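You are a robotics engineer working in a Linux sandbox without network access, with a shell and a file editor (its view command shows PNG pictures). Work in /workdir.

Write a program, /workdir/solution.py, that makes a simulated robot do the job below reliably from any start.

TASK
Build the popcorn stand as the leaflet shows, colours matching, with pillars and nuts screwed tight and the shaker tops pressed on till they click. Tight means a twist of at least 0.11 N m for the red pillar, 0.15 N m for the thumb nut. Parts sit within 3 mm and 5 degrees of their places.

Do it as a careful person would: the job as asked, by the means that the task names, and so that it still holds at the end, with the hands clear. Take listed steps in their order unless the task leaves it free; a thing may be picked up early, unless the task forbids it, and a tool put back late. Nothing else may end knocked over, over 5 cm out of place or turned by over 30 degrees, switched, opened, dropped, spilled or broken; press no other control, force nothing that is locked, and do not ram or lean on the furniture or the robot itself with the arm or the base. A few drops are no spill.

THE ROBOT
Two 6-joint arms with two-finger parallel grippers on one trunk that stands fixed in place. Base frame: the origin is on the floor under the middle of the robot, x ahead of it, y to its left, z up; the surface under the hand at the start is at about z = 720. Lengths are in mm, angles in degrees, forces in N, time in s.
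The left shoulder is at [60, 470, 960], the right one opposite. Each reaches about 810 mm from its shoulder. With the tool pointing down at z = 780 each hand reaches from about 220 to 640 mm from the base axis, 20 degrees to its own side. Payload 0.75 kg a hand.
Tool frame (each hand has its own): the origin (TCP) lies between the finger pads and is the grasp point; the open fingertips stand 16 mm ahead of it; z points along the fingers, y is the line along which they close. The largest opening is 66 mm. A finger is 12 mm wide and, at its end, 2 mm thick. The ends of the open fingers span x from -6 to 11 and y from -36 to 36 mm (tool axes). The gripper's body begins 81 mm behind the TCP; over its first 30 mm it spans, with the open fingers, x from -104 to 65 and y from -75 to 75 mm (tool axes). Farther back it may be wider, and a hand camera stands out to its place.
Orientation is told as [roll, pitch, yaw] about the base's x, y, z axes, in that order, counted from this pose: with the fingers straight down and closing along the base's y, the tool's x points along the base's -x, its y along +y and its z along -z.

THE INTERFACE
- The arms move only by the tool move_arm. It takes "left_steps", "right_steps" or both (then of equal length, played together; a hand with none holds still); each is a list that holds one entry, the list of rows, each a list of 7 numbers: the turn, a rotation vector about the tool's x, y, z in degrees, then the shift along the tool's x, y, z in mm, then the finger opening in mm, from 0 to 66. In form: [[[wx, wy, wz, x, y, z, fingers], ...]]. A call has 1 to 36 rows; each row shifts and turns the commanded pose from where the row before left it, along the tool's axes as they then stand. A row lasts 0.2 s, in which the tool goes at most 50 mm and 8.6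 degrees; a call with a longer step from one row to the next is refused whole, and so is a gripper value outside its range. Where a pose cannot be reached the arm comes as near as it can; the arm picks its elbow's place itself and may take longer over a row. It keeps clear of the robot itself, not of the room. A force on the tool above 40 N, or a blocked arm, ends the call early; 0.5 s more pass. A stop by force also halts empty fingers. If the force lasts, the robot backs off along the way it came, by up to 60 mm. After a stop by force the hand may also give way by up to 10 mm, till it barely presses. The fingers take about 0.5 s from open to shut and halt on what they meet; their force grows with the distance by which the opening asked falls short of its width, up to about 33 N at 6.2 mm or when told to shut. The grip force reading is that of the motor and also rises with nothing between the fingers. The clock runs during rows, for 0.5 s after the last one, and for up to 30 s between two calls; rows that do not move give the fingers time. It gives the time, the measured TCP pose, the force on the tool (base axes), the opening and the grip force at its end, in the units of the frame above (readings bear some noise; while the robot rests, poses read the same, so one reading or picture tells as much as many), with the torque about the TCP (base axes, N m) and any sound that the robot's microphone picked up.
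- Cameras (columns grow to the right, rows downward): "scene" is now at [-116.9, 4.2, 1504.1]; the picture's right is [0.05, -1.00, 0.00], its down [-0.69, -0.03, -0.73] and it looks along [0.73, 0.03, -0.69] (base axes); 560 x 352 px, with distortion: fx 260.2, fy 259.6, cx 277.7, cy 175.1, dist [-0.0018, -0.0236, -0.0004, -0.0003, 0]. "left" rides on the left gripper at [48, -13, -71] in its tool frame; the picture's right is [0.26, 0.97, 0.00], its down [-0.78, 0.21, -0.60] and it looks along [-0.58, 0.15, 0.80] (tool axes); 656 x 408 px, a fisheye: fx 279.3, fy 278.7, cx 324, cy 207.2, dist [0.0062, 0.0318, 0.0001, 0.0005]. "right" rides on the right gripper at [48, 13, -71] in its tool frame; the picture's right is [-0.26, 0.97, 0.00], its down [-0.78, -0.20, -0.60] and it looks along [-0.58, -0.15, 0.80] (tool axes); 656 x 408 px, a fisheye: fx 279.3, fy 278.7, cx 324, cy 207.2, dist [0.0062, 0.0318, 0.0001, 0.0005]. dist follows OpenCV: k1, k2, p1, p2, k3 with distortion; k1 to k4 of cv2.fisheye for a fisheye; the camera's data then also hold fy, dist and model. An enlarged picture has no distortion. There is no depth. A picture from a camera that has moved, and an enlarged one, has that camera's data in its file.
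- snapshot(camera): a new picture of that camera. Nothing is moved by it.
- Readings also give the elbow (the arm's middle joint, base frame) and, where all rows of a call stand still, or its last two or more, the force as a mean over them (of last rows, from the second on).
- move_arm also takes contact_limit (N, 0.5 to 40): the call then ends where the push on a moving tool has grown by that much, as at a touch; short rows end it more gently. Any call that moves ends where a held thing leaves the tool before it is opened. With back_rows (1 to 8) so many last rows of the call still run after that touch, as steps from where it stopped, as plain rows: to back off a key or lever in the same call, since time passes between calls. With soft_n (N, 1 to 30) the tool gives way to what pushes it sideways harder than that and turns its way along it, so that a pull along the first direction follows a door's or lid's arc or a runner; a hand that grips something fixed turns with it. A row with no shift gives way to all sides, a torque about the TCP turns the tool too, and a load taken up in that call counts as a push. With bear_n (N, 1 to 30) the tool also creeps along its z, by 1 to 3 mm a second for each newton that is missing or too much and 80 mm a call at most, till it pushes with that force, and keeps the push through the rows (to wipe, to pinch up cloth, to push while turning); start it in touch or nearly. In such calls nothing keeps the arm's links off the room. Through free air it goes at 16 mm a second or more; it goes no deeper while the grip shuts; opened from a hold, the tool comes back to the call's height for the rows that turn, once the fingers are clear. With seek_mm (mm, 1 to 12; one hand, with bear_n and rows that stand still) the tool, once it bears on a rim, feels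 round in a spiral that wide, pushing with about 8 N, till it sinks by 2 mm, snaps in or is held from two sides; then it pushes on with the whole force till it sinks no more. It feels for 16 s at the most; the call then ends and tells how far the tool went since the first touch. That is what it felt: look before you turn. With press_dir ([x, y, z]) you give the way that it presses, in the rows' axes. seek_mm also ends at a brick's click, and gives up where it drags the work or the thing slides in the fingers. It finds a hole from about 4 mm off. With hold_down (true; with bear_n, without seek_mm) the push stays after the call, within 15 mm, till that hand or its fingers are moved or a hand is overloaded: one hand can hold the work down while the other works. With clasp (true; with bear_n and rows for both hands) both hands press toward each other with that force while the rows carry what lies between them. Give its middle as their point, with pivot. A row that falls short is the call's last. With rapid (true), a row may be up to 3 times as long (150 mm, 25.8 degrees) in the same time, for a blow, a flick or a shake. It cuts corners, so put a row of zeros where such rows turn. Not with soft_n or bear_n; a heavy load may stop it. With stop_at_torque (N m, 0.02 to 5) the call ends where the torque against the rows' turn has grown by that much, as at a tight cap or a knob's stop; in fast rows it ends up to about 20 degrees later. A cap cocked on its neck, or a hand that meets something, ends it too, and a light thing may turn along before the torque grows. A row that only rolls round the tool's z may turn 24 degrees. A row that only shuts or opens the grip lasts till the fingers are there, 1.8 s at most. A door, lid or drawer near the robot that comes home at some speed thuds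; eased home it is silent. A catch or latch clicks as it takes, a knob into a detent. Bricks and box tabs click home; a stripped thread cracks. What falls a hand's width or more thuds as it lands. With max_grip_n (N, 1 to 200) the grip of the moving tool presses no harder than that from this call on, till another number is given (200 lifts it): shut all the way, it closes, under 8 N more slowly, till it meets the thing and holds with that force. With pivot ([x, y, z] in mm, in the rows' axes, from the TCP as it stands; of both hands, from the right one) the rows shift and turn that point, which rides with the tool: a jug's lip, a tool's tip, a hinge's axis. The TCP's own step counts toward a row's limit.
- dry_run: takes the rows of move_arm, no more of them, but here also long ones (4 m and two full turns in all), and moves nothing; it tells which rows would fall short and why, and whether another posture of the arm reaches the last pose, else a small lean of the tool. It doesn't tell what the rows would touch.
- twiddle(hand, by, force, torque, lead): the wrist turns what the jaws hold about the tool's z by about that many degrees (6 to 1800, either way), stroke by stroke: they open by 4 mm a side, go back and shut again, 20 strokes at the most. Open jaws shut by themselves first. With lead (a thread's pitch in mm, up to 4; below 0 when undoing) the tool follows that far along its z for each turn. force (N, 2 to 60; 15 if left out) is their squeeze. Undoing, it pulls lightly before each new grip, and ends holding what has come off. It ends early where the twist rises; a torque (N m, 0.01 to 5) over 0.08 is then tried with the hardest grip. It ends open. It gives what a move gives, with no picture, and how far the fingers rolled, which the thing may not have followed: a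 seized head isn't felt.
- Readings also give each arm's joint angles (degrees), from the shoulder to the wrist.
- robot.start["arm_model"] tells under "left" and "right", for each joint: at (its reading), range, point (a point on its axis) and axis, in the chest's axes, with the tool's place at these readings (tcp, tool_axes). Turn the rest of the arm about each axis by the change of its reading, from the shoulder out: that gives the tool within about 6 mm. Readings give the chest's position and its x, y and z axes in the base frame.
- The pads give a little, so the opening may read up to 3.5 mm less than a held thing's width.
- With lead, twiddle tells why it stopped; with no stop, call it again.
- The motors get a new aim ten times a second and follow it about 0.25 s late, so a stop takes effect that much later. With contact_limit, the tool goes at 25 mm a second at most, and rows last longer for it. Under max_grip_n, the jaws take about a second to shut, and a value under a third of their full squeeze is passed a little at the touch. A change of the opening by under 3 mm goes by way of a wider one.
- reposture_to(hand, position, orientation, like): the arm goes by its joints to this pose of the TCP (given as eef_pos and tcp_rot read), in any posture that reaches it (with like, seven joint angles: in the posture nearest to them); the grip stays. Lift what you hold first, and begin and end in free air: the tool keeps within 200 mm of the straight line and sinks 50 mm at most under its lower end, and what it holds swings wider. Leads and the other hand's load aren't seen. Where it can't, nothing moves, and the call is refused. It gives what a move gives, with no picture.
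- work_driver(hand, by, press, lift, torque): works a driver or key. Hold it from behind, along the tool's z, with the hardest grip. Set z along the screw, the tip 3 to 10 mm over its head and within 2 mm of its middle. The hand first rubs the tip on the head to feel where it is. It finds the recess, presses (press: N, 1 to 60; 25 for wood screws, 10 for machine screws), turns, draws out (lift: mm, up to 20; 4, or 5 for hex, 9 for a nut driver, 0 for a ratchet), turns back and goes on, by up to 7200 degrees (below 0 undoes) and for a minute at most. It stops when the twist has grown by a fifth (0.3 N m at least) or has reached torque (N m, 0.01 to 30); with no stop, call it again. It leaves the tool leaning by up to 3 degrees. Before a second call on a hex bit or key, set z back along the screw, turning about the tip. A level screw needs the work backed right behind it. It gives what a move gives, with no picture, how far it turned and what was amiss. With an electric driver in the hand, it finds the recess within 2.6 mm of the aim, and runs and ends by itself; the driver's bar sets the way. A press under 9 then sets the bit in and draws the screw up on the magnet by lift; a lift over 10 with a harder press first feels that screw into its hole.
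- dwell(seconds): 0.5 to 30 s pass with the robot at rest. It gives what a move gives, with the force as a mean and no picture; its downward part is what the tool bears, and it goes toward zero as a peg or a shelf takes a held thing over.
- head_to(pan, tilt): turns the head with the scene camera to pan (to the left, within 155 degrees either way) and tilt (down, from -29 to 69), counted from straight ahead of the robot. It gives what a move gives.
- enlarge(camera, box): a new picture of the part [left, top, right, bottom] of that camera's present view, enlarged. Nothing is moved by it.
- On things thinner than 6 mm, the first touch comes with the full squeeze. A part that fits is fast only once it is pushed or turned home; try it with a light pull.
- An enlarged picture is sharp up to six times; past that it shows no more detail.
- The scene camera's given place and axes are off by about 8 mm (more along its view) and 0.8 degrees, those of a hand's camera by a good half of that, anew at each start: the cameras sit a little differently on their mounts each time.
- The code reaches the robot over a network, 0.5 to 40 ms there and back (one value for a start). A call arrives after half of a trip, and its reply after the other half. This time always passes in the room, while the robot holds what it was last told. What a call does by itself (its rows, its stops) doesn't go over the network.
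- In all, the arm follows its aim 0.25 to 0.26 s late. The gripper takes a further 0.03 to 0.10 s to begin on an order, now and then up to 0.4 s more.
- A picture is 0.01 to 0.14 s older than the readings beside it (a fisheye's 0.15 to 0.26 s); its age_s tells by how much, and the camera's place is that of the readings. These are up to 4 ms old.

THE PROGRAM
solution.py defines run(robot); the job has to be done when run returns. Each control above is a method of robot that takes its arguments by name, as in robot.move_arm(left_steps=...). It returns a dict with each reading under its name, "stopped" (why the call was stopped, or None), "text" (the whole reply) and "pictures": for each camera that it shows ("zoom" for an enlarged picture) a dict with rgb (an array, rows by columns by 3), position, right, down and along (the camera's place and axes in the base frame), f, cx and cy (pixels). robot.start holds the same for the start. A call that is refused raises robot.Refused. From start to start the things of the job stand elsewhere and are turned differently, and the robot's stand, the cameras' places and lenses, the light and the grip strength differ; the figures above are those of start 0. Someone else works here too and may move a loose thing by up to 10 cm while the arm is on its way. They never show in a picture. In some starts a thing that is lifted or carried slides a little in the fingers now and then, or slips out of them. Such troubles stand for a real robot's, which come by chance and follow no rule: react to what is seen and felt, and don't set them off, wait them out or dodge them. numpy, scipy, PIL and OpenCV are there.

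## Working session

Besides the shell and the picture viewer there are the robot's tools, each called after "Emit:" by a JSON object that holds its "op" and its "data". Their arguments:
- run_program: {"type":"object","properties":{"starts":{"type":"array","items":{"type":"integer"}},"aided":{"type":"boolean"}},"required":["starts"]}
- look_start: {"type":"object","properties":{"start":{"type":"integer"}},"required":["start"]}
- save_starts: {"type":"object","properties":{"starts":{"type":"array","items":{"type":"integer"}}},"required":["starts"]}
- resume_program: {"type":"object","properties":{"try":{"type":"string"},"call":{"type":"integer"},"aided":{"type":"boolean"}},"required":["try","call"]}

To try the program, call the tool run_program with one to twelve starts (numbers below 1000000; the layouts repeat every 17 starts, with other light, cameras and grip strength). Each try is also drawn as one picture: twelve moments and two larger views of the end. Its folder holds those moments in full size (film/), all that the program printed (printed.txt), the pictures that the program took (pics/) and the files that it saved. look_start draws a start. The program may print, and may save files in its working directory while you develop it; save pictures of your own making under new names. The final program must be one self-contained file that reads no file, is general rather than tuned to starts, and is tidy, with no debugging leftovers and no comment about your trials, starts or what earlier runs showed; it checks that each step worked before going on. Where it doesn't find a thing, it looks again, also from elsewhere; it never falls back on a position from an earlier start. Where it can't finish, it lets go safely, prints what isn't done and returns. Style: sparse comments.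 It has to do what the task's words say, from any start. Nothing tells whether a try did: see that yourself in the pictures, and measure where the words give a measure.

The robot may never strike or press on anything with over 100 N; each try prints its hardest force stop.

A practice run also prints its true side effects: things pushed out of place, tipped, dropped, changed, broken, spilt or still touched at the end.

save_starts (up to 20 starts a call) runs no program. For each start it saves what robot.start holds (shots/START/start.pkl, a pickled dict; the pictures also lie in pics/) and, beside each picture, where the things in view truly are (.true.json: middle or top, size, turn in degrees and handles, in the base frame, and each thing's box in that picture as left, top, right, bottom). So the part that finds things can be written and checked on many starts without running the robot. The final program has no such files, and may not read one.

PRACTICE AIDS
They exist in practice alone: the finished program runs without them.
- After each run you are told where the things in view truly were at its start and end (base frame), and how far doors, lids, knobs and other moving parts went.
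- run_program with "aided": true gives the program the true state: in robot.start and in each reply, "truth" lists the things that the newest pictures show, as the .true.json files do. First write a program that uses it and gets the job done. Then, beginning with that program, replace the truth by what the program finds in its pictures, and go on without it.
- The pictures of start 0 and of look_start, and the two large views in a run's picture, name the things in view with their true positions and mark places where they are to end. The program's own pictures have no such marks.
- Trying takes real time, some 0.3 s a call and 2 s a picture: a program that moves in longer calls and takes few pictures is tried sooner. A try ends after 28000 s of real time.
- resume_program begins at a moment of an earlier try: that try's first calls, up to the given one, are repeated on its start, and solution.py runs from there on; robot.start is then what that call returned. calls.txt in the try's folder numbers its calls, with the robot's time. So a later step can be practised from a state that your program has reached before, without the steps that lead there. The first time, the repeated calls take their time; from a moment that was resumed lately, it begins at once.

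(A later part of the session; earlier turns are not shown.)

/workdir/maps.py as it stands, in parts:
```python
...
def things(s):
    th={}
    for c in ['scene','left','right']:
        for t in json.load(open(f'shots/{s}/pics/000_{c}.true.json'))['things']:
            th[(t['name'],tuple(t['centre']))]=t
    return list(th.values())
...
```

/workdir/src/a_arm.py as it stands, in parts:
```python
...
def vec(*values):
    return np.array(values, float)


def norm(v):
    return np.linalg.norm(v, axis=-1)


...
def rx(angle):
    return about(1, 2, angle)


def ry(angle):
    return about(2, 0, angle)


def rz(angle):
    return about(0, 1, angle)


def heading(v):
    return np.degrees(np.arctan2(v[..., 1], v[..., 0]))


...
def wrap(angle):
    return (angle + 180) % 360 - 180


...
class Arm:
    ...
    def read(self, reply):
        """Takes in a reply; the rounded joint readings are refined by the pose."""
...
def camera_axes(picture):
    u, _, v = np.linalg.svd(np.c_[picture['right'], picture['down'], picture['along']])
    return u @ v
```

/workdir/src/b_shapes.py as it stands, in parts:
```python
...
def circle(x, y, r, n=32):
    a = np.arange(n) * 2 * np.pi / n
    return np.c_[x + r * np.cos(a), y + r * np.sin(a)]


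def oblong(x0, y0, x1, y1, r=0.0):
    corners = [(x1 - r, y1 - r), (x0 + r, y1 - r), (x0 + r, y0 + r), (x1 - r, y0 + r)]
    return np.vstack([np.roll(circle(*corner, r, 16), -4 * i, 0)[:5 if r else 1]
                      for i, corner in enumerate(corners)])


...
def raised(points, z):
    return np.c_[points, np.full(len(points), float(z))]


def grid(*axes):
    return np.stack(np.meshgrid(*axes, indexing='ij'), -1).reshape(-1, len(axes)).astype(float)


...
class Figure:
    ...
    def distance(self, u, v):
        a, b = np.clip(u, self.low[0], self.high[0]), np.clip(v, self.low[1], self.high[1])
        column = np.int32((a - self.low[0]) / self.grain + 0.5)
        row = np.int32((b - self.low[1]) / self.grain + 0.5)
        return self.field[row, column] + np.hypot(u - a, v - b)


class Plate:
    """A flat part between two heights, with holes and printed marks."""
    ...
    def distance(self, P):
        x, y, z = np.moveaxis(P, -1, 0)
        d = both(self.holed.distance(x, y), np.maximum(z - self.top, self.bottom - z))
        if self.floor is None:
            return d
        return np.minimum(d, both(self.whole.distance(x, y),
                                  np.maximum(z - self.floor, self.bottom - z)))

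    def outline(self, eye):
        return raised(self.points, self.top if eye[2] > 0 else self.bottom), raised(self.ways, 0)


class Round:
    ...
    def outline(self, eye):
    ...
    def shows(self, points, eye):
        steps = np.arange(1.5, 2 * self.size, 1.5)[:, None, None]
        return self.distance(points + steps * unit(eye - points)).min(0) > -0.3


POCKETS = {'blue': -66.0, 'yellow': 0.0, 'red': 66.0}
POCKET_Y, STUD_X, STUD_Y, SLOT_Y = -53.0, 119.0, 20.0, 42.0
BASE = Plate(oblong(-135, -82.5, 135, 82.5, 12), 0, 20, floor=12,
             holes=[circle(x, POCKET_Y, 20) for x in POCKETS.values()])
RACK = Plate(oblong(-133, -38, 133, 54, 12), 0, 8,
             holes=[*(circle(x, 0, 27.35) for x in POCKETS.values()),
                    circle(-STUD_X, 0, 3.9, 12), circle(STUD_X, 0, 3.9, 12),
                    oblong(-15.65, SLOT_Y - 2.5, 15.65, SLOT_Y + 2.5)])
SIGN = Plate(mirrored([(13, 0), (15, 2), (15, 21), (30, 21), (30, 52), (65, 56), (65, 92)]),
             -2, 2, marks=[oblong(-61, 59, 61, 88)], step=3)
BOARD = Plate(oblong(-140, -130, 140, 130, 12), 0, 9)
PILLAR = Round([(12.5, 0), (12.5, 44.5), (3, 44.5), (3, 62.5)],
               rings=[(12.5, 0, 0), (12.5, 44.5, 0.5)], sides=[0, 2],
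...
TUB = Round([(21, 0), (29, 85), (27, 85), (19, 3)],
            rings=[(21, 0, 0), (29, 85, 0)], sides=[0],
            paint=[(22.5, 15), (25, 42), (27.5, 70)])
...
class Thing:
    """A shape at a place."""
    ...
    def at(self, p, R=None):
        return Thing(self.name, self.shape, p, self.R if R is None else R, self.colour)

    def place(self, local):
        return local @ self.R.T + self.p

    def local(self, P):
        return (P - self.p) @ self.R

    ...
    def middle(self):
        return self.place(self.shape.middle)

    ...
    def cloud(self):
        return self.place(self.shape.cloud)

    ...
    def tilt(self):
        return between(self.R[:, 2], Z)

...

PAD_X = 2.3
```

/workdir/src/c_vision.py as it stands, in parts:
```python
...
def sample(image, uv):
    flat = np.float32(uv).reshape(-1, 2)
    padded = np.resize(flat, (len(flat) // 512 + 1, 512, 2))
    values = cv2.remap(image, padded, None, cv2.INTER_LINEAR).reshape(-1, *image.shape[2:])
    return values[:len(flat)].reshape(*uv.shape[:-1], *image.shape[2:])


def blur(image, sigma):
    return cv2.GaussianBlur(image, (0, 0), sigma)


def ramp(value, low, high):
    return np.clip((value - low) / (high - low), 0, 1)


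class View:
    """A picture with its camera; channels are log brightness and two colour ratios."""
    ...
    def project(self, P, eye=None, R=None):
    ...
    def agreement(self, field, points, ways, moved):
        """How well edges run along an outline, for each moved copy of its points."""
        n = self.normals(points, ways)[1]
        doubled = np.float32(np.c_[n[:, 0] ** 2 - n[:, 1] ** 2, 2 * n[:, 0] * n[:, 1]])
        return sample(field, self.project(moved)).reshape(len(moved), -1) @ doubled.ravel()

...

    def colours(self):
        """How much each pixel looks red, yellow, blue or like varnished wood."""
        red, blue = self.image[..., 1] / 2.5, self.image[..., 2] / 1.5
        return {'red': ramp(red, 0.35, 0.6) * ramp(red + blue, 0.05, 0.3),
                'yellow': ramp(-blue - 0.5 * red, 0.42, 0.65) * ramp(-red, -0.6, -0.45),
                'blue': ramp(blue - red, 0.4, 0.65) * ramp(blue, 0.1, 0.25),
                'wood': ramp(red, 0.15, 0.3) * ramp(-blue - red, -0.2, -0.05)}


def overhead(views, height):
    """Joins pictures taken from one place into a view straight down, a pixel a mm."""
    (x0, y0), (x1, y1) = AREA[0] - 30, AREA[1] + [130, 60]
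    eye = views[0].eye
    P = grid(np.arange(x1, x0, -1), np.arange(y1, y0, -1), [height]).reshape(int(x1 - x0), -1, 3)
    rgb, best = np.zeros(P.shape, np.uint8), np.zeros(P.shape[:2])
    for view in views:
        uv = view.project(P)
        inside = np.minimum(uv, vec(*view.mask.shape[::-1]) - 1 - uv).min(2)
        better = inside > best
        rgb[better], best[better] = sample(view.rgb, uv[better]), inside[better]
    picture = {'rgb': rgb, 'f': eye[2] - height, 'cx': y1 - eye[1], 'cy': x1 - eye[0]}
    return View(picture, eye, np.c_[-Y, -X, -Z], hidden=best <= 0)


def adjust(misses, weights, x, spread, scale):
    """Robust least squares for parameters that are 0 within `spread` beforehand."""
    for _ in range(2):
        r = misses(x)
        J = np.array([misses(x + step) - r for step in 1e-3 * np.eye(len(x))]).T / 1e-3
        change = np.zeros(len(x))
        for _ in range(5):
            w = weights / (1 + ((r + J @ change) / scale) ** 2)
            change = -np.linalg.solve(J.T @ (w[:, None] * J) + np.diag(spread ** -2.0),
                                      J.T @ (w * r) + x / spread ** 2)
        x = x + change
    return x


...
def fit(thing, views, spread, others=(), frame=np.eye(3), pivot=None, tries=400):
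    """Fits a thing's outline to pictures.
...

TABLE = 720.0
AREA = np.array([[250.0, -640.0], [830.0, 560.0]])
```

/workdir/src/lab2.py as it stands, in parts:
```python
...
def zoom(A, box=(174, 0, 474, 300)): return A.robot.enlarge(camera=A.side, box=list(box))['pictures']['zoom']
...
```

Emit:
{"op": "run_program", "data": {"starts": [46,47,48,49,50], "aided": true}}

```text
start 46: the program ran to its end; ended at 95 s after 57 calls; force stops 0; side effects: none; picture: runs/025_start46/film.png
truly, at the start (base frame, mm): popcorn stand base middle [445.0, -15.0, 736.0], turned 94.0 degrees; tub rack middle [558.0, 295.0, 749.0], turned -90.0 degrees; popcorn sign middle [658.0, 295.0, 775.0], turned -90.0 degrees; blue striped popcorn tub middle [777.0, -424.0, 763.0], turned -16.0 degrees; salt shaker middle [310.0, -255.0, 753.0], turned -116.0 degrees; yellow striped popcorn tub middle [582.0, -223.0, 772.0], turned -117.0 degrees; cheese shaker middle [605.0, -351.0, 762.0], turned 120.0 degrees; red striped popcorn tub middle [741.0, -244.0, 745.0], turned -73.0 degrees; chilli shaker middle [480.0, -235.0, 762.0], turned 17.0 degrees; red pillar middle [479.0, 480.0, 751.0], turned -58.0 degrees; thumb nut middle [364.0, 230.0, 730.0], turned 168.0 degrees; red pillar middle [398.0, 464.0, 751.0], turned -27.0 degrees; thumb nut middle [457.0, 280.0, 739.0], turned 32.0 degrees; blue shaker top middle [396.0, -195.0, 733.0], turned 75.0 degrees; yellow shaker top middle [626.0, -110.0, 728.0], turned -12.0 degrees; red shaker top middle [297.0, -353.0, 728.0], turned -35.0 degrees
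truly, at the end (base frame, mm): popcorn stand base middle [445.0, -15.0, 736.0], turned 94.0 degrees; tub rack middle [558.0, 295.0, 749.0], turned -90.0 degrees; popcorn sign middle [658.0, 295.0, 775.0], turned -90.0 degrees; blue striped popcorn tub middle [777.0, -424.0, 763.0], turned -16.0 degrees; salt shaker middle [310.0, -255.0, 753.0], turned -116.0 degrees; yellow striped popcorn tub middle [582.0, -223.0, 772.0], turned -117.0 degrees; cheese shaker middle [605.0, -351.0, 762.0], turned 120.0 degrees; red striped popcorn tub middle [741.0, -244.0, 745.0], turned -73.0 degrees; chilli shaker middle [480.0, -235.0, 762.0], turned 17.0 degrees; red pillar middle [479.0, 480.0, 751.0], turned -58.0 degrees; thumb nut middle [364.0, 230.0, 730.0], turned 168.0 degrees; red pillar middle [398.0, 464.0, 751.0], turned -27.0 degrees; thumb nut middle [457.0, 280.0, 739.0], turned 32.0 degrees; blue shaker top middle [396.0, -195.0, 733.0], turned 75.0 degrees; yellow shaker top middle [626.0, -110.0, 728.0], turned -12.0 degrees; red shaker top middle [297.0, -353.0, 728.0], turned -35.0 degrees

start 47: the program ran to its end; ended at 91 s after 58 calls; force stops 0; side effects: none; picture: runs/025_start47/film.png
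truly, at the start (base frame, mm): popcorn stand base middle [553.0, -9.0, 736.0], turned -82.0 degrees; tub rack middle [558.0, 295.0, 749.0], turned -90.0 degrees; popcorn sign middle [658.0, 295.0, 775.0], turned -90.0 degrees; blue striped popcorn tub middle [702.0, -508.0, 763.0], turned -126.0 degrees; salt shaker middle [381.0, -122.0, 753.0], turned -134.0 degrees; yellow striped popcorn tub middle [308.0, -301.0, 763.0], turned 26.0 degrees; cheese shaker middle [744.0, -361.0, 739.0], turned -90.0 degrees; red striped popcorn tub middle [449.0, -287.0, 772.0], turned 158.0 degrees; chilli shaker middle [760.0, -283.0, 753.0], turned -120.0 degrees; red pillar middle [446.0, 449.0, 751.0], turned 72.0 degrees; thumb nut middle [375.0, 111.0, 730.0], turned 37.0 degrees; red pillar middle [385.0, 58.0, 751.0], turned 136.0 degrees; thumb nut middle [401.0, -14.0, 730.0], turned 149.0 degrees; blue shaker top middle [545.0, -307.0, 737.0], turned 121.0 degrees; yellow shaker top middle [457.0, -495.0, 728.0], turned -179.0 degrees; red shaker top middle [565.0, -517.0, 728.0], turned -51.0 degrees
truly, at the end (base frame, mm): popcorn stand base middle [553.0, -9.0, 736.0], turned -82.0 degrees; tub rack middle [558.0, 295.0, 749.0], turned -90.0 degrees; popcorn sign middle [658.0, 295.0, 775.0], turned -90.0 degrees; blue striped popcorn tub middle [702.0, -508.0, 763.0], turned -126.0 degrees; salt shaker middle [381.0, -122.0, 753.0], turned -134.0 degrees; yellow striped popcorn tub middle [308.0, -301.0, 763.0], turned 26.0 degrees; cheese shaker middle [744.0, -361.0, 739.0], turned -90.0 degrees; red striped popcorn tub middle [449.0, -287.0, 772.0], turned 158.0 degrees; chilli shaker middle [760.0, -283.0, 753.0], turned -120.0 degrees; red pillar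 middle [446.0, 449.0, 751.0], turned 72.0 degrees; thumb nut middle [375.0, 111.0, 730.0], turned 37.0 degrees; red pillar middle [385.0, 58.0, 751.0], turned 136.0 degrees; thumb nut middle [401.0, -14.0, 730.0], turned 149.0 degrees; blue shaker top middle [545.0, -307.0, 737.0], turned 121.0 degrees; yellow shaker top middle [457.0, -495.0, 728.0], turned -179.0 degrees; red shaker top middle [565.0, -517.0, 728.0], turned -51.0 degrees

start 48: the program ran to its end; ended at 92 s after 53 calls; force stops 0; side effects: none; picture: runs/025_start48/film.png
truly, at the start (base frame, mm): popcorn stand base middle [557.0, -3.0, 736.0], turned -85.0 degrees; tub rack middle [558.0, 295.0, 749.0], turned -90.0 degrees; popcorn sign middle [658.0, 295.0, 775.0], turned -90.0 degrees; blue striped popcorn tub middle [789.0, -388.0, 763.0], turned -41.0 degrees; salt shaker middle [641.0, -285.0, 762.0], turned 178.0 degrees; yellow striped popcorn tub middle [632.0, -203.0, 772.0], turned 29.0 degrees; cheese shaker middle [581.0, -482.0, 753.0], turned -157.0 degrees; red striped popcorn tub middle [320.0, -306.0, 763.0], turned -126.0 degrees; chilli shaker middle [456.0, -209.0, 762.0], turned 2.0 degrees; red pillar middle [450.0, 479.0, 751.0], turned -1.0 degrees; thumb nut middle [395.0, 184.0, 730.0], turned -54.0 degrees; red pillar middle [363.0, 300.0, 751.0], turned 64.0 degrees; thumb nut middle [378.0, -37.0, 730.0], turned 7.0 degrees; blue shaker top middle [552.0, -411.0, 737.0], turned -33.0 degrees; yellow shaker top middle [463.0, -490.0, 728.0], turned -113.0 degrees; red shaker top middle [475.0, -313.0, 737.0], turned 103.0 degrees
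truly, at the end (base frame, mm): popcorn stand base middle [557.0, -3.0, 736.0], turned -85.0 degrees; tub rack middle [558.0, 295.0, 749.0], turned -90.0 degrees; popcorn sign middle [658.0, 295.0, 775.0], turned -90.0 degrees; blue striped popcorn tub middle [789.0, -388.0, 763.0], turned -41.0 degrees; salt shaker middle [641.0, -285.0, 762.0], turned 178.0 degrees; yellow striped popcorn tub middle [632.0, -203.0, 772.0], turned 29.0 degrees; cheese shaker middle [581.0, -482.0, 753.0], turned -157.0 degrees; red striped popcorn tub middle [320.0, -306.0, 763.0], turned -126.0 degrees; chilli shaker middle [456.0, -209.0, 762.0], turned 2.0 degrees; red pillar middle [450.0, 479.0, 751.0], turned -1.0 degrees; thumb nut middle [395.0, 184.0, 730.0], turned -54.0 degrees; red pillar middle [363.0, 300.0, 751.0], turned 64.0 degrees; thumb nut middle [378.0, -37.0, 730.0], turned 7.0 degrees; blue shaker top middle [552.0, -411.0, 737.0], turned -33.0 degrees; yellow shaker top middle [463.0, -490.0, 728.0], turned -113.0 degrees; red shaker top middle [475.0, -313.0, 737.0], turned 103.0 degrees

start 49: the program ran to its end; ended at 85 s after 51 calls; force stops 0; side effects: none; picture: runs/025_start49/film.png
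truly, at the start (base frame, mm): popcorn stand base middle [553.0, -88.0, 736.0], turned -92.0 degrees; tub rack middle [556.0, 200.0, 749.0], turned -90.0 degrees; popcorn sign middle [657.0, 200.0, 775.0], turned -90.0 degrees; blue striped popcorn tub middle [724.0, -584.0, 763.0], turned -104.0 degrees; salt shaker middle [734.0, -407.0, 753.0], turned -23.0 degrees; yellow striped popcorn tub middle [285.0, -332.0, 763.0], turned 44.0 degrees; cheese shaker middle [618.0, -412.0, 762.0], turned 52.0 degrees; red striped popcorn tub middle [365.0, -312.0, 745.0], turned -56.0 degrees; chilli shaker middle [614.0, -286.0, 762.0], turned -30.0 degrees; red pillar middle [393.0, 309.0, 751.0], turned 171.0 degrees; thumb nut middle [419.0, 45.0, 730.0], turned -70.0 degrees; red pillar middle [433.0, 162.0, 760.0], turned -98.0 degrees; thumb nut middle [375.0, 98.0, 730.0], turned 117.0 degrees; blue shaker top middle [393.0, -600.0, 728.0], turned 180.0 degrees; yellow shaker top middle [522.0, -432.0, 737.0], turned -78.0 degrees; red shaker top middle [307.0, -112.0, 728.0], turned 86.0 degrees
truly, at the end (base frame, mm): popcorn stand base middle [553.0, -88.0, 736.0], turned -92.0 degrees; tub rack middle [556.0, 200.0, 749.0], turned -90.0 degrees; popcorn sign middle [657.0, 200.0, 775.0], turned -90.0 degrees; blue striped popcorn tub middle [724.0, -584.0, 763.0], turned -104.0 degrees; salt shaker middle [734.0, -407.0, 753.0], turned -23.0 degrees; yellow striped popcorn tub middle [285.0, -332.0, 763.0], turned 44.0 degrees; cheese shaker middle [618.0, -412.0, 762.0], turned 52.0 degrees; red striped popcorn tub middle [365.0, -312.0, 745.0], turned -56.0 degrees; chilli shaker middle [614.0, -286.0, 762.0], turned -30.0 degrees; red pillar middle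 [393.0, 309.0, 751.0], turned 171.0 degrees; thumb nut middle [419.0, 45.0, 730.0], turned -70.0 degrees; red pillar middle [433.0, 162.0, 760.0], turned -98.0 degrees; thumb nut middle [375.0, 98.0, 730.0], turned 117.0 degrees; blue shaker top middle [393.0, -600.0, 728.0], turned 180.0 degrees; yellow shaker top middle [522.0, -432.0, 737.0], turned -78.0 degrees; red shaker top middle [307.0, -112.0, 728.0], turned 86.0 degrees

start 50: the program ran to its end; ended at 89 s after 52 calls; force stops 0; side effects: none; picture: runs/025_start50/film.png
truly, at the start (base frame, mm): popcorn stand base middle [475.0, -12.0, 736.0], turned -6.0 degrees; tub rack middle [558.0, 295.0, 749.0], turned -90.0 degrees; popcorn sign middle [658.0, 295.0, 775.0], turned -90.0 degrees; blue striped popcorn tub middle [768.0, -367.0, 763.0], turned 90.0 degrees; salt shaker middle [355.0, -338.0, 753.0], turned 32.0 degrees; yellow striped popcorn tub middle [512.0, -358.0, 772.0], turned 137.0 degrees; cheese shaker middle [447.0, -480.0, 753.0], turned -116.0 degrees; red striped popcorn tub middle [682.0, -347.0, 772.0], turned 175.0 degrees; chilli shaker middle [324.0, -195.0, 753.0], turned -87.0 degrees; red pillar middle [470.0, 412.0, 760.0], turned 131.0 degrees; thumb nut middle [430.0, 468.0, 730.0], turned -52.0 degrees; red pillar middle [356.0, 395.0, 732.0], turned -95.0 degrees; thumb nut middle [408.0, 162.0, 735.0], turned 114.0 degrees; blue shaker top middle [606.0, -354.0, 737.0], turned 131.0 degrees; yellow shaker top middle [622.0, -151.0, 728.0], turned 96.0 degrees; red shaker top middle [595.0, -428.0, 737.0], turned 80.0 degrees
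truly, at the end (base frame, mm): popcorn stand base middle [475.0, -12.0, 736.0], turned -6.0 degrees; tub rack middle [558.0, 295.0, 749.0], turned -90.0 degrees; popcorn sign middle [658.0, 295.0, 775.0], turned -90.0 degrees; blue striped popcorn tub middle [768.0, -367.0, 763.0], turned 90.0 degrees; salt shaker middle [355.0, -338.0, 753.0], turned 32.0 degrees; yellow striped popcorn tub middle [512.0, -358.0, 772.0], turned 137.0 degrees; cheese shaker middle [447.0, -480.0, 753.0], turned -116.0 degrees; red striped popcorn tub middle [682.0, -347.0, 772.0], turned 175.0 degrees; chilli shaker middle [324.0, -195.0, 753.0], turned -87.0 degrees; red pillar middle [470.0, 412.0, 760.0], turned 131.0 degrees; thumb nut middle [430.0, 468.0, 730.0], turned -52.0 degrees; red pillar middle [356.0, 395.0, 732.0], turned -95.0 degrees; thumb nut middle [408.0, 162.0, 735.0], turned 114.0 degrees; blue shaker top middle [606.0, -354.0, 737.0], turned 131.0 degrees; yellow shaker top middle [622.0, -151.0, 728.0], turned 96.0 degrees; red shaker top middle [595.0, -428.0, 737.0], turned 80.0 degrees
```

```bash
cd /workdir && cat > lib.py <<'E'
import os,pickle,types,json,glob,sys,time
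for f in sorted(glob.glob('/workdir/src/[a-z]_*.py')): exec(compile(open(f).read(),f,'exec'))
from maps import things as true_things
np.set_printoptions(precision=2, suppress=True, linewidth=220)
def log(*a): print(*a)
def log_move(*a): pass
def pic(f):
    c=json.load(open(f[:-4]+'.json')); c['rgb']=cv2.imread(f)[...,::-1].copy(); return c
def sview(c): return View(c,vec(*c['position']),camera_axes(c))
def zooms(s): return [sview(pic(f)) for f in sorted(glob.glob(glob.glob('/workdir/runs/02[45]_start%d'%s)[0]+'/pics/*zoom.png'))] if s>33 else [sview(c) for c in pickle.load(open('/workdir/runs/005_start%d/survey.pkl'%s,'rb'))[1:7]]
def draw(im,view,thing,col=(0,255,0),others=(),k=1):
    for u in view.project(thing.outline(view.eye,others)[0]): cv2.circle(im,tuple(np.int32(((u+.5)*k-.5).round())),1 if k>1 else 0,col,-1)
def show(ims,cols,k=1,out='/workdir/v/a.png'):
    h=max(i.shape[0] for i in ims); w=max(i.shape[1] for i in ims); M=np.zeros((-(-len(ims)//cols)*h,cols*w,3),np.uint8)
    for n,i in enumerate(ims): M[n//cols*h:n//cols*h+i.shape[0],n%cols*w:n%cols*w+i.shape[1]]=i
    cv2.imwrite(out,cv2.resize(M[...,::-1],None,fx=k,fy=k,interpolation=cv2.INTER_AREA))
E
cat > /tmp/t.py <<'E'
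from lib import *
ims=[]
for s in (39,40,44,49):
    t=time.time();z=zooms(s);v=overhead(z,735);print(len(z),z[0].focus,time.time()-t,v.faint)
    c=v.colours()
    ims+=[v.rgb,np.uint8(np.clip(c['red'][...,None]*[255,0,0]+c['yellow'][...,None]*[255,255,0]+c['blue'][...,None]*[0,0,255]+c['wood'][...,None]*[0,70,70],0,255))]
show(ims,2,.55)
E
PYTHONPATH=. python /tmp/t.py
```

```text
Traceback (most recent call last):
  File "/tmp/t.py", line 1, in <module>
    from lib import *
  File "/workdir/lib.py", line 2, in <module>
    for f in sorted(glob.glob('/workdir/src/[a-z]_*.py')): exec(compile(open(f).read(),f,'exec'))
                                                           ~~~~^^^^^^^^^^^^^^^^^^^^^^^^^^^^^^^^^^
  File "/workdir/src/a_arm.py", line 5, in <module>
    import cv2
ModuleNotFoundError: No module named 'cv2'
```

View /workdir/v/a.png

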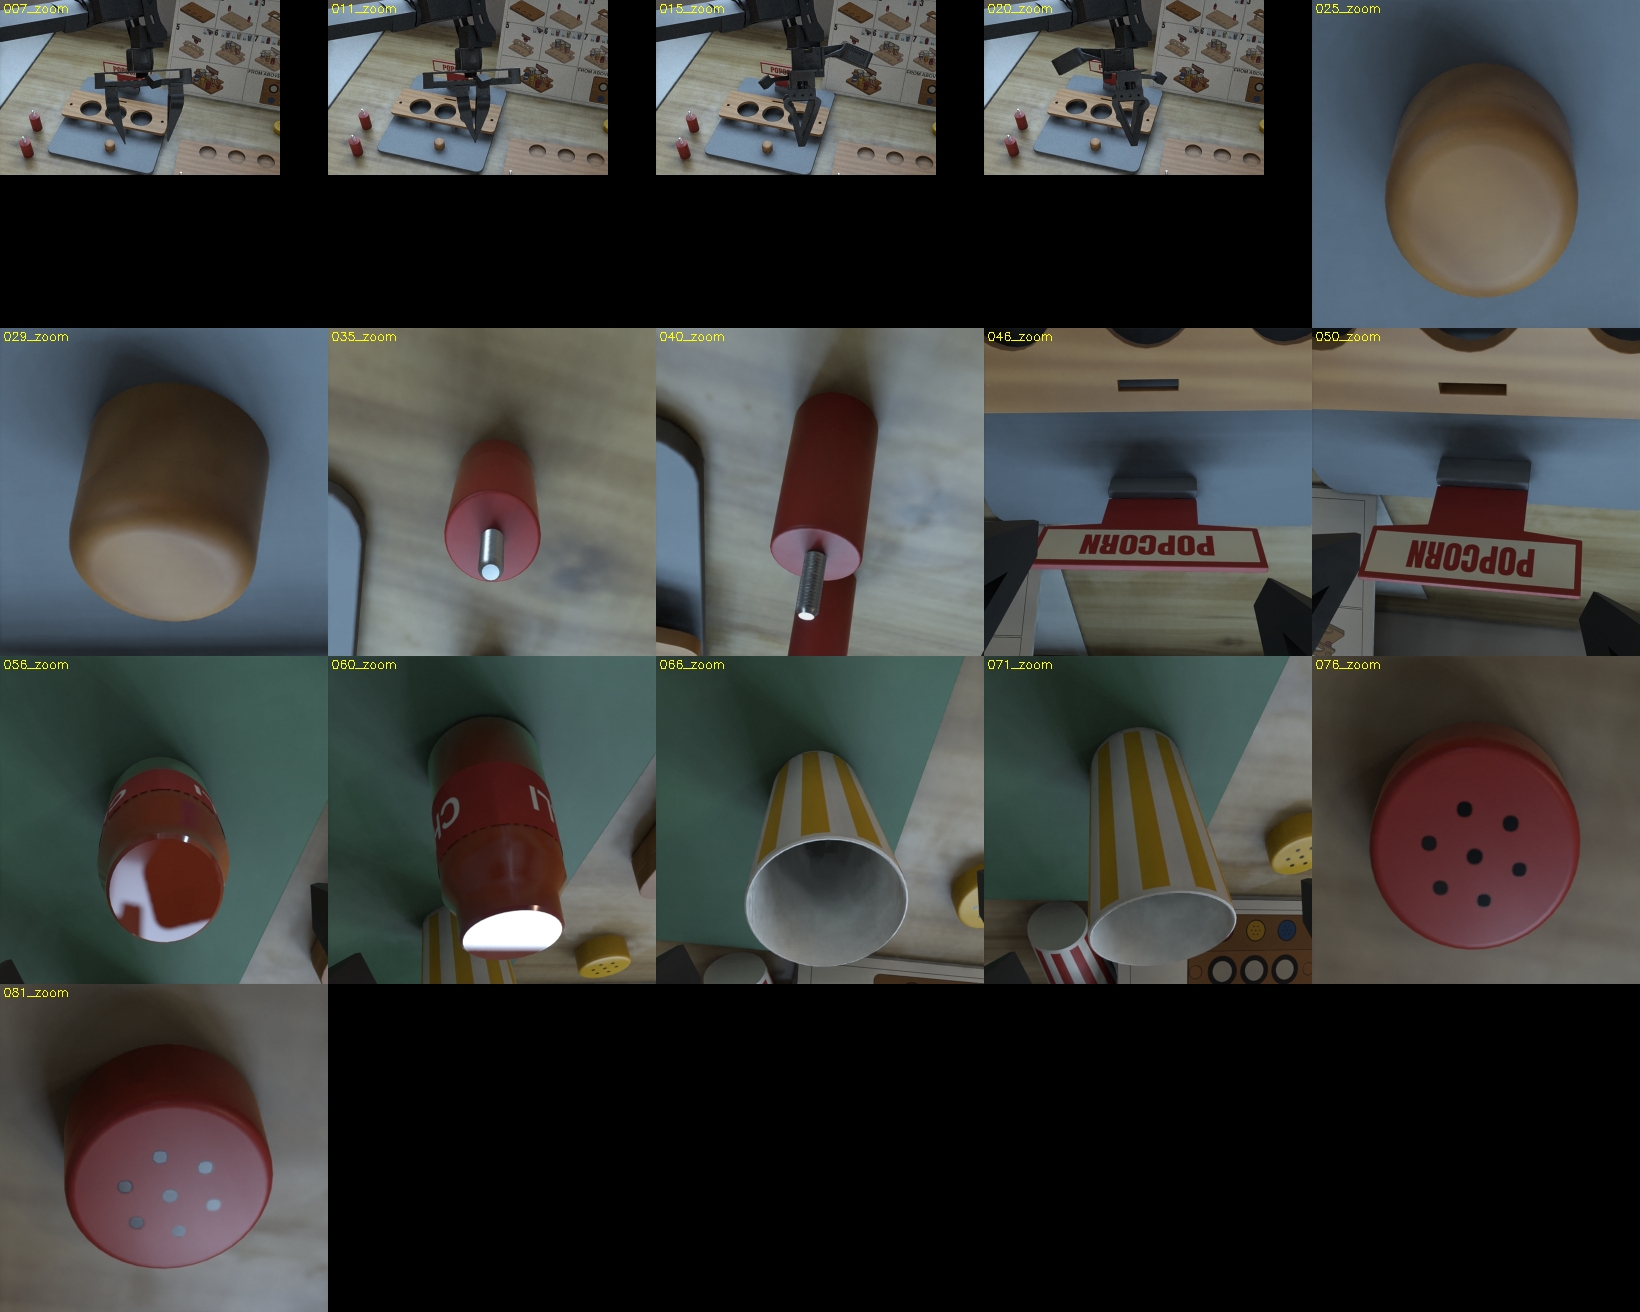

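```bash
cd /workdir; rm v/a.png; python - < /tmp/t.py
```

```text
12 [1319.3 1319.3] 2.307252883911133 0.025251828
13 [1402.3 1402.3] 2.153489351272583 0.025287166
8 [1199.5 1199.5] 1.5020816326141357 0.025491733
7 [1169.7 1169.7] 1.2309191226959229 0.031527817
```

View /workdir/v/a.png

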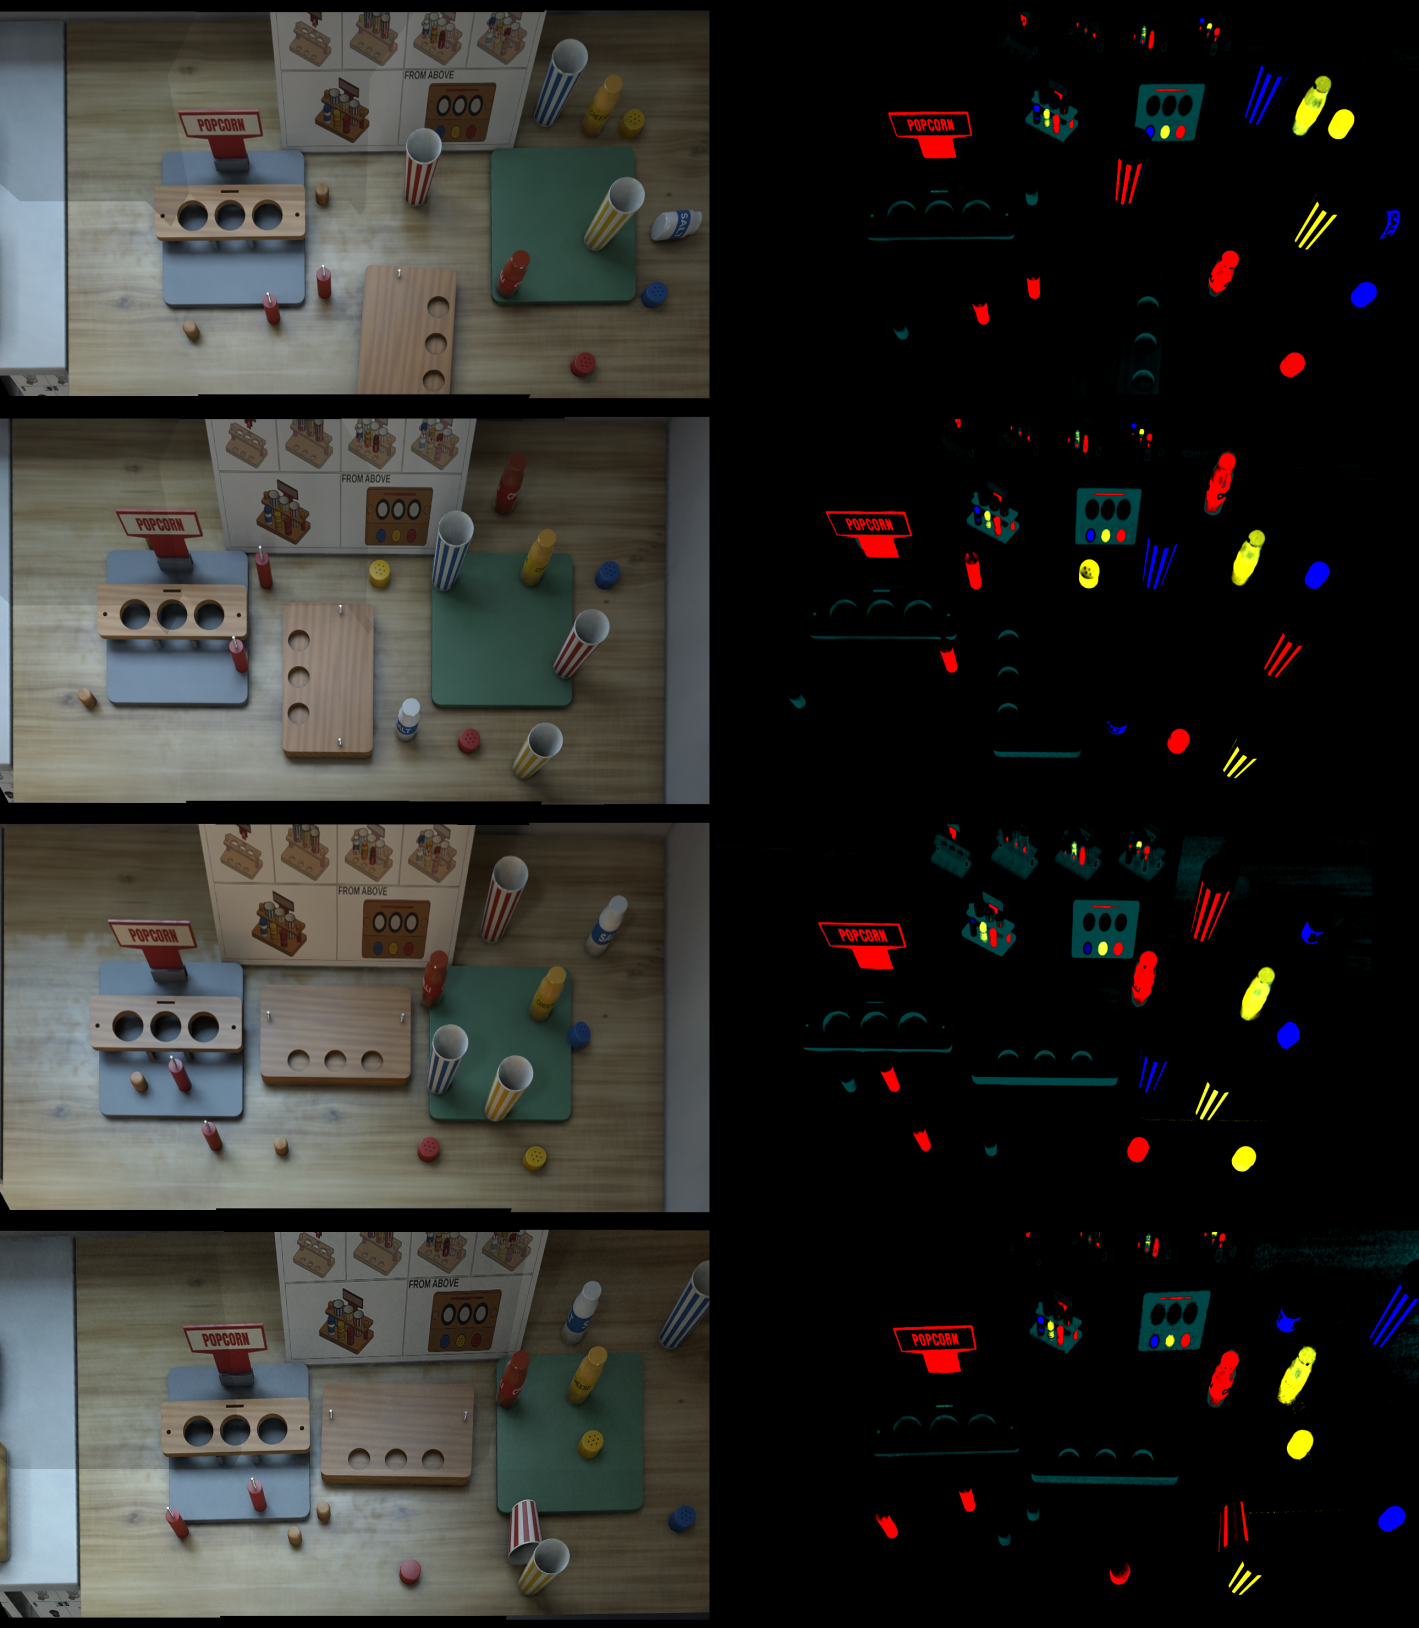

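```bash
cd /workdir && python - <<'E'
s=open('src/c_vision.py').read()
a=s.index("    def colours(self):"); b=s.index("def adjust(")
s=s[:a]+'''    def colours(self):
        """How much each pixel looks red, yellow, blue or like varnished wood."""
        red, blue = self.image[..., 1] / 2.5, self.image[..., 2] / 1.5
        red = red - np.clip(np.median(red[self.mask > 0]) - 0.08, -0.1, 0.1)
        blue = blue - np.clip(np.median(blue[self.mask > 0]) + 0.18, -0.12, 0.12)
        maps = {'red': ramp(red, 0.25, 0.5) * ramp(red + 1.5 * blue, 0, 0.2),
                'yellow': ramp(-blue - 0.5 * red, 0.4, 0.6) * ramp(-blue - 2 * red, -0.05, 0.15),
                'blue': ramp(blue - red, 0.3, 0.5) * ramp(blue, 0.08, 0.2),
                'wood': ramp(red, 0.14, 0.28) * ramp(-blue - red, -0.2, -0.05)}
        maps['wood'] *= 1 - maps['yellow']
        return {name: np.float32(image * self.mask) for name, image in maps.items()}


def overhead(views):
    """Blends pictures taken from one place into a view straight down, a pixel a mm."""
    (x0, y0), (x1, y1) = AREA[0] - [50, 100], AREA[1] + [130, 50]
    eye, height = views[0].eye, TABLE + 15
    P = grid(np.arange(x1, x0, -1), np.arange(y1, y0, -1), [height]).reshape(int(x1 - x0), -1, 3)
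    rgb, total = np.zeros(P.shape), np.zeros(P.shape[:2])
    for view in views:
        uv = view.project(P)
        weight = np.maximum(np.minimum(uv, vec(*view.mask.shape[::-1]) - 1 - uv), 0).prod(2)
        rgb[weight > 0] += sample(view.rgb, uv[weight > 0]) * weight[weight > 0, None]
        total += weight
    picture = {'rgb': np.uint8(rgb / (total[..., None] + 1e-9) + 0.5),
               'f': eye[2] - height, 'cx': y1 - eye[1], 'cy': x1 - eye[0]}
    return View(picture, eye, np.c_[-Y, -X, -Z], hidden=total == 0)


'''+s[b:]
s=s[:s.index("TABLE = 720.0")]+'''def scan(view, poses, places, grain, tint=None, keep=6):
    """The likeliest few of all the poses, each with its middle tried over all places."""
    field, hits = view.field(0.8 * grain * view.focus[0] / (view.eye[2] - TABLE)), []
    tiles = np.floor(places * 7 / (view.eye[2] - TABLE)) @ [1000, 1]
    for tile in np.unique(tiles):
        here = raised(places[tiles == tile], 0)
        for pose in poses:
            pose = pose.at(pose.p + here.mean(0) - pose.middle * [1, 1, 0])
            shifts = (here - here.mean(0))[:, None]
            P, T = pose.outline(view.eye)
            P, T = P[::len(P) // 100 + 1], T[::len(P) // 100 + 1]
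            score = view.agreement(field, P, T, P + shifts) / len(P)
            if tint is not None:
                score += 0.3 * painted(pose, view, tint, shifts)
            hits.append((score.max(), pose.at(pose.p + shifts[score.argmax(), 0])))
    best = []
    for _, pose in sorted(hits, key=lambda hit: -hit[0]):
        if len(best) < keep and all(norm(pose.cloud - b.cloud).max() > 8 * grain for b in best):
            best.append(pose)
    return best


def painted(thing, view, tint, shifts=0):
    """How much of a round thing's coloured surface shows that colour."""
    shape = thing.shape
    spots = thing.place(shape.paint[shape.shows(shape.paint, thing.local(view.eye))])
    share = sample(tint, view.project(spots + shifts)).sum(-1) / max(len(spots), 1)
    return np.minimum(share / (0.3 if shape is TUB else 0.6), 1)


def rested(thing, floor):
    return thing.at(thing.p + Z * (floor - thing.cloud[:, 2].min()))


def lying(shape, yaw):
    """The turn of a round thing on its side, with its top toward `yaw`."""
    (r0, z0), (r1, z1) = shape.profile[:2]
    return rz(yaw) @ ry(heading(vec(r1 - r0, z1 - z0)))


def find_plate(view, thing, yaws, low, high):
    places = grid(*map(np.arange, low, high, (5, 5)))
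    poses = [thing.at(thing.p, rz(yaw) @ thing.R) for yaw in yaws]
    fits = [fit(pose, [view], (4, 4, 0.5, 0, 0, 2), tries=100)[0]
            for pose in scan(view, poses, places, 3.5)]
    fits = [fit(pose, [view], (4, 4, 4, 0.5, 0.5, 1), tries=0) for pose in fits]
    return max(fits, key=lambda f: f[1])


def find_round(view, thing, known, area=AREA):
    """Looks for a round part, standing or lying, that is none of the known things."""
    tint = view.colours()[thing.colour]
    for other in known:
        if other.colour in (thing.colour, 'all'):
            cv2.fillConvexPoly(tint, cv2.convexHull(np.int32(view.project(other.cloud))), 0)
    places = grid(*map(np.arange, *area, (2, 2)))
    glow = blur(tint, 8 * view.focus[0] / (view.eye[2] - TABLE))
    best = thing, 0
    for turns in ([np.eye(3)], lying(thing.shape, np.arange(0, 360, 12))):
        poses = [rested(thing.at(thing.p, R), TABLE + 4) for R in turns]
        lit = sample(glow, view.project(raised(places, poses[0].middle[2]))) > 0.08
        for pose in scan(view, poses, places[lit], 2, tint):
            pose = rested(pose, floor_under(pose, known))
            pose, _ = fit(pose, [view], (5, 5, 0, 0, 0, 5), known, tries=50)
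            pose, score = fit(pose, [view], (3, 3, 1, 6, 6, 3), known, tries=0)
            score *= np.sqrt(painted(pose, view, tint)) * shown(pose, view, known) ** 0.3
            if score > best[1] and all(other.distance(pose.middle) > -3 for other in known):
                best = pose, score
        if best[1] > 0.75:
            break
    return best


def shown(thing, view, others):
    points = thing.outline(view.eye, others)[0]
    return sample(view.mask, view.project(points)).sum() / len(thing.outline(view.eye)[0])


def floor_under(thing, known):
    """The height of the table, or of the board or base that the thing's middle is over."""
    return max([TABLE] + [other.p[2] + other.shape.top for other in known
                          if other.shape in (BOARD, BASE)
                          and other.shape.whole.distance(*other.local(thing.middle)[:2]) < 0])
'''
open('src/c_vision.py','w').write(s)
s=open('src/b_shapes.py').read()
s=s.replace("POCKETS = {","TABLE = 720.0\nAREA = np.array([[250.0, -650.0], [830.0, 560.0]])\nPAD_X = 2.3\nPOCKETS = {").replace("\n\nPAD_X = 2.3\n","")
s=s.replace("PILLAR = Round","LEAFLET = Plate(oblong(-210, 0, 210, 297), -30, 0)\nHOLDER = Plate(oblong(-30, -10, 30, 10), 0, 18)\nPILLAR = Round")
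s=s.replace("oblong(-140, -130, 140, 130, 12)","oblong(-130, -140, 130, 140, 12)")
open('src/b_shapes.py','w').write(s)
E
cat > tplate.py <<'E'
from lib import *
out={}
for s in map(int,sys.argv[1:]):
    t=time.time();v=overhead(zooms(s));T={x['name']:x for x in true_things(s%17)}
    base,q=find_plate(v,Thing('base',BASE,TABLE*Z),range(0,360,4),(290,-220),(640,160)); r=[q]
    rack,q=find_plate(v,Thing('rack',RACK,(TABLE+25)*Z),range(-102,-77,4),(420,80),(700,420)); r+=[q]
    green,q=find_plate(v,Thing('g',BOARD,TABLE*Z),range(-99,-80,3),(450,-520),(660,-180)); r+=[q]
    grey,q=find_plate(v,Thing('g',BOARD,TABLE*Z),range(-99,-80,3),rack.p[:2]-60,rack.p[:2]+60); r+=[q]
    sign,q=find_plate(v,Thing('s',SIGN,(TABLE+9)*Z,rx(90)),range(-102,-77,4),grey.p[:2]+[40,-60],grey.p[:2]+[160,60]); r+=[q]
    leaf,q=find_plate(v,Thing('l',LEAFLET,TABLE*Z,rx(64)),range(-93,-86,3),(690,-200),(860,120)); r+=[q]
    b=T['popcorn stand base']
    print(s,round(time.time()-t),np.array(r),(base.p-b['centre']+16*Z).round(),wrap(heading(base.R[:,0])-b['yaw']).round(1),(rack.middle-T['tub rack']['centre']).round(),(sign.middle-T['popcorn sign']['centre']).round(),grey.p.round(),green.p.round(),leaf.p.round(),leaf.tilt.round(),flush=True)
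    pickle.dump([(x.p,x.R) for x in(base,rack,green,grey,sign,leaf)],open('/tmp/plates%d.pkl'%s,'wb'))
E
export OMP_NUM_THREADS=1 OPENBLAS_NUM_THREADS=1; python tplate.py $(seq 34 42) > /tmp/o1 2>&1 & python tplate.py $(seq 43 50) > /tmp/o2 2>&1; wait; cat /tmp/o1 /tmp/o2
```

```text
34 7 [0.95 0.78 0.75 0.65 0.55 0.78] [ 7. -5.  5.] -0.1 [ 8. -5.  1.] [ 8. -4. -0.] [559. 291. 720.] [ 557. -309.  730.] [715. -15. 715.] 64.0
35 7 [0.96 0.87 0.72 0.7  0.63 0.85] [  7. -11.  -2.] -0.9 [  8. -13.  -1.] [  7. -14.  -2.] [561. 284. 715.] [ 552. -315.  722.] [699. -18. 722.] 64.0
36 6 [0.95 0.88 0.68 0.61 0.3  0.86] [13.  2. 15.] 0.6 [17.  5. 13.] [-85. -47.  -1.] [513. 301. 728.] [ 562. -305.  728.] [725.  -7. 723.] 64.0
37 6 [0.94 0.83 0.73 0.67 0.59 0.8 ] [-5. 22. -4.] 1.3 [-13.  22.   0.] [-17.  23.   1.] [540. 319. 716.] [ 545. -279.  717.] [692.  22. 725.] 64.0
38 6 [0.72 0.7  0.55 0.53 0.24 0.79] [15.  6. 17.] -0.2 [22.  8. 12.] [-3. 34.  0.] [519. 306. 727.] [ 578. -304.  727.] [727.  -5. 726.] 64.0
39 9 [0.97 0.86 0.85 0.64 0.51 0.6 ] [-0.  0.  7.] 0.4 [0. 2. 3.] [ 2.  3. -0.] [551. 197. 721.] [ 550. -402.  729.] [ 704. -111.  715.] 64.0
40 8 [0.96 0.88 0.74 0.67 0.57 0.78] [18.  7. -5.] -0.4 [17.  6. -1.] [15.  4. -1.] [571. 303. 714.] [ 566. -296.  716.] [711.   2. 719.] 64.0
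41 10 [0.93 0.73 0.53 0.69 0.52 0.83] [-14. -13.  18.] -0.4 [ -3. -10.   9.] [ 6. -9.  1.] [543. 284. 733.] [ 540. -325.  725.] [697. -26. 723.] 64.0
42 7 [0.94 0.91 0.78 0.67 0.54 0.85] [4. 3. 6.] 0.7 [4. 5. 2.] [3. 6. 0.] [585. 309. 721.] [ 567. -291.  730.] [735.   0. 715.] 64.0
43 8 [0.92 0.74 0.42 0.52 0.51 0.75] [-1. -2. 14.] -0.3 [ 4.  0. 10.] [15.  4. -0.] [555. 298. 724.] [ 566. -309.  720.] [712. -12. 721.] 64.0
44 8 [0.94 0.72 0.72 0.69 0.54 0.56] [-1. 13.  5.] -0.3 [ 2. 13.  7.] [ 5. 14.  2.] [552. 310. 725.] [ 546. -290.  724.] [698. -36. 721.] 64.0
45 8 [0.7  0.73 0.61 0.48 0.55 0.84] [ 6.  5. 17.] -0.8 [15.  8. 14.] [27. 10.  3.] [519. 306. 719.] [ 562. -301.  729.] [717.  -6. 725.] 64.0
46 7 [0.93 0.8  0.79 0.71 0.66 0.88] [-13.   9.   7.] 0.2 [-14.  10.   3.] [-14.  11.   2.] [537. 305. 722.] [ 538. -295.  729.] [701.  10. 719.] 64.0
47 9 [0.91 0.91 0.62 0.54 0.76 0.85] [ 3. -0. 12.] -0.4 [6. 2. 9.] [15.  4.  0.] [551. 299. 723.] [ 557. -308.  725.] [714. -10. 720.] 64.0
48 7 [0.91 0.87 0.76 0.65 0.63 0.78] [2. 3. 5.] -0.1 [2. 4. 4.] [4. 5. 1.] [553. 300. 721.] [ 551. -300.  726.] [710.   3. 713.] 64.0
49 8 [0.93 0.93 0.45 0.68 0.6  0.86] [ 18. -12.   6.] 0.2 [ 18. -11.  -2.] [ 14. -10.  -1.] [564. 187. 720.] [ 573. -422.  720.] [ 724. -109.  717.] 64.0
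50 9 [0.93 0.78 0.64 0.45 0.45 0.85] [16.  7. 13.] 0.6 [19.  8. 11.] [29. 12.  2.] [521. 299. 720.] [ 568. -298.  729.] [728.  -2. 721.] 64.0
```

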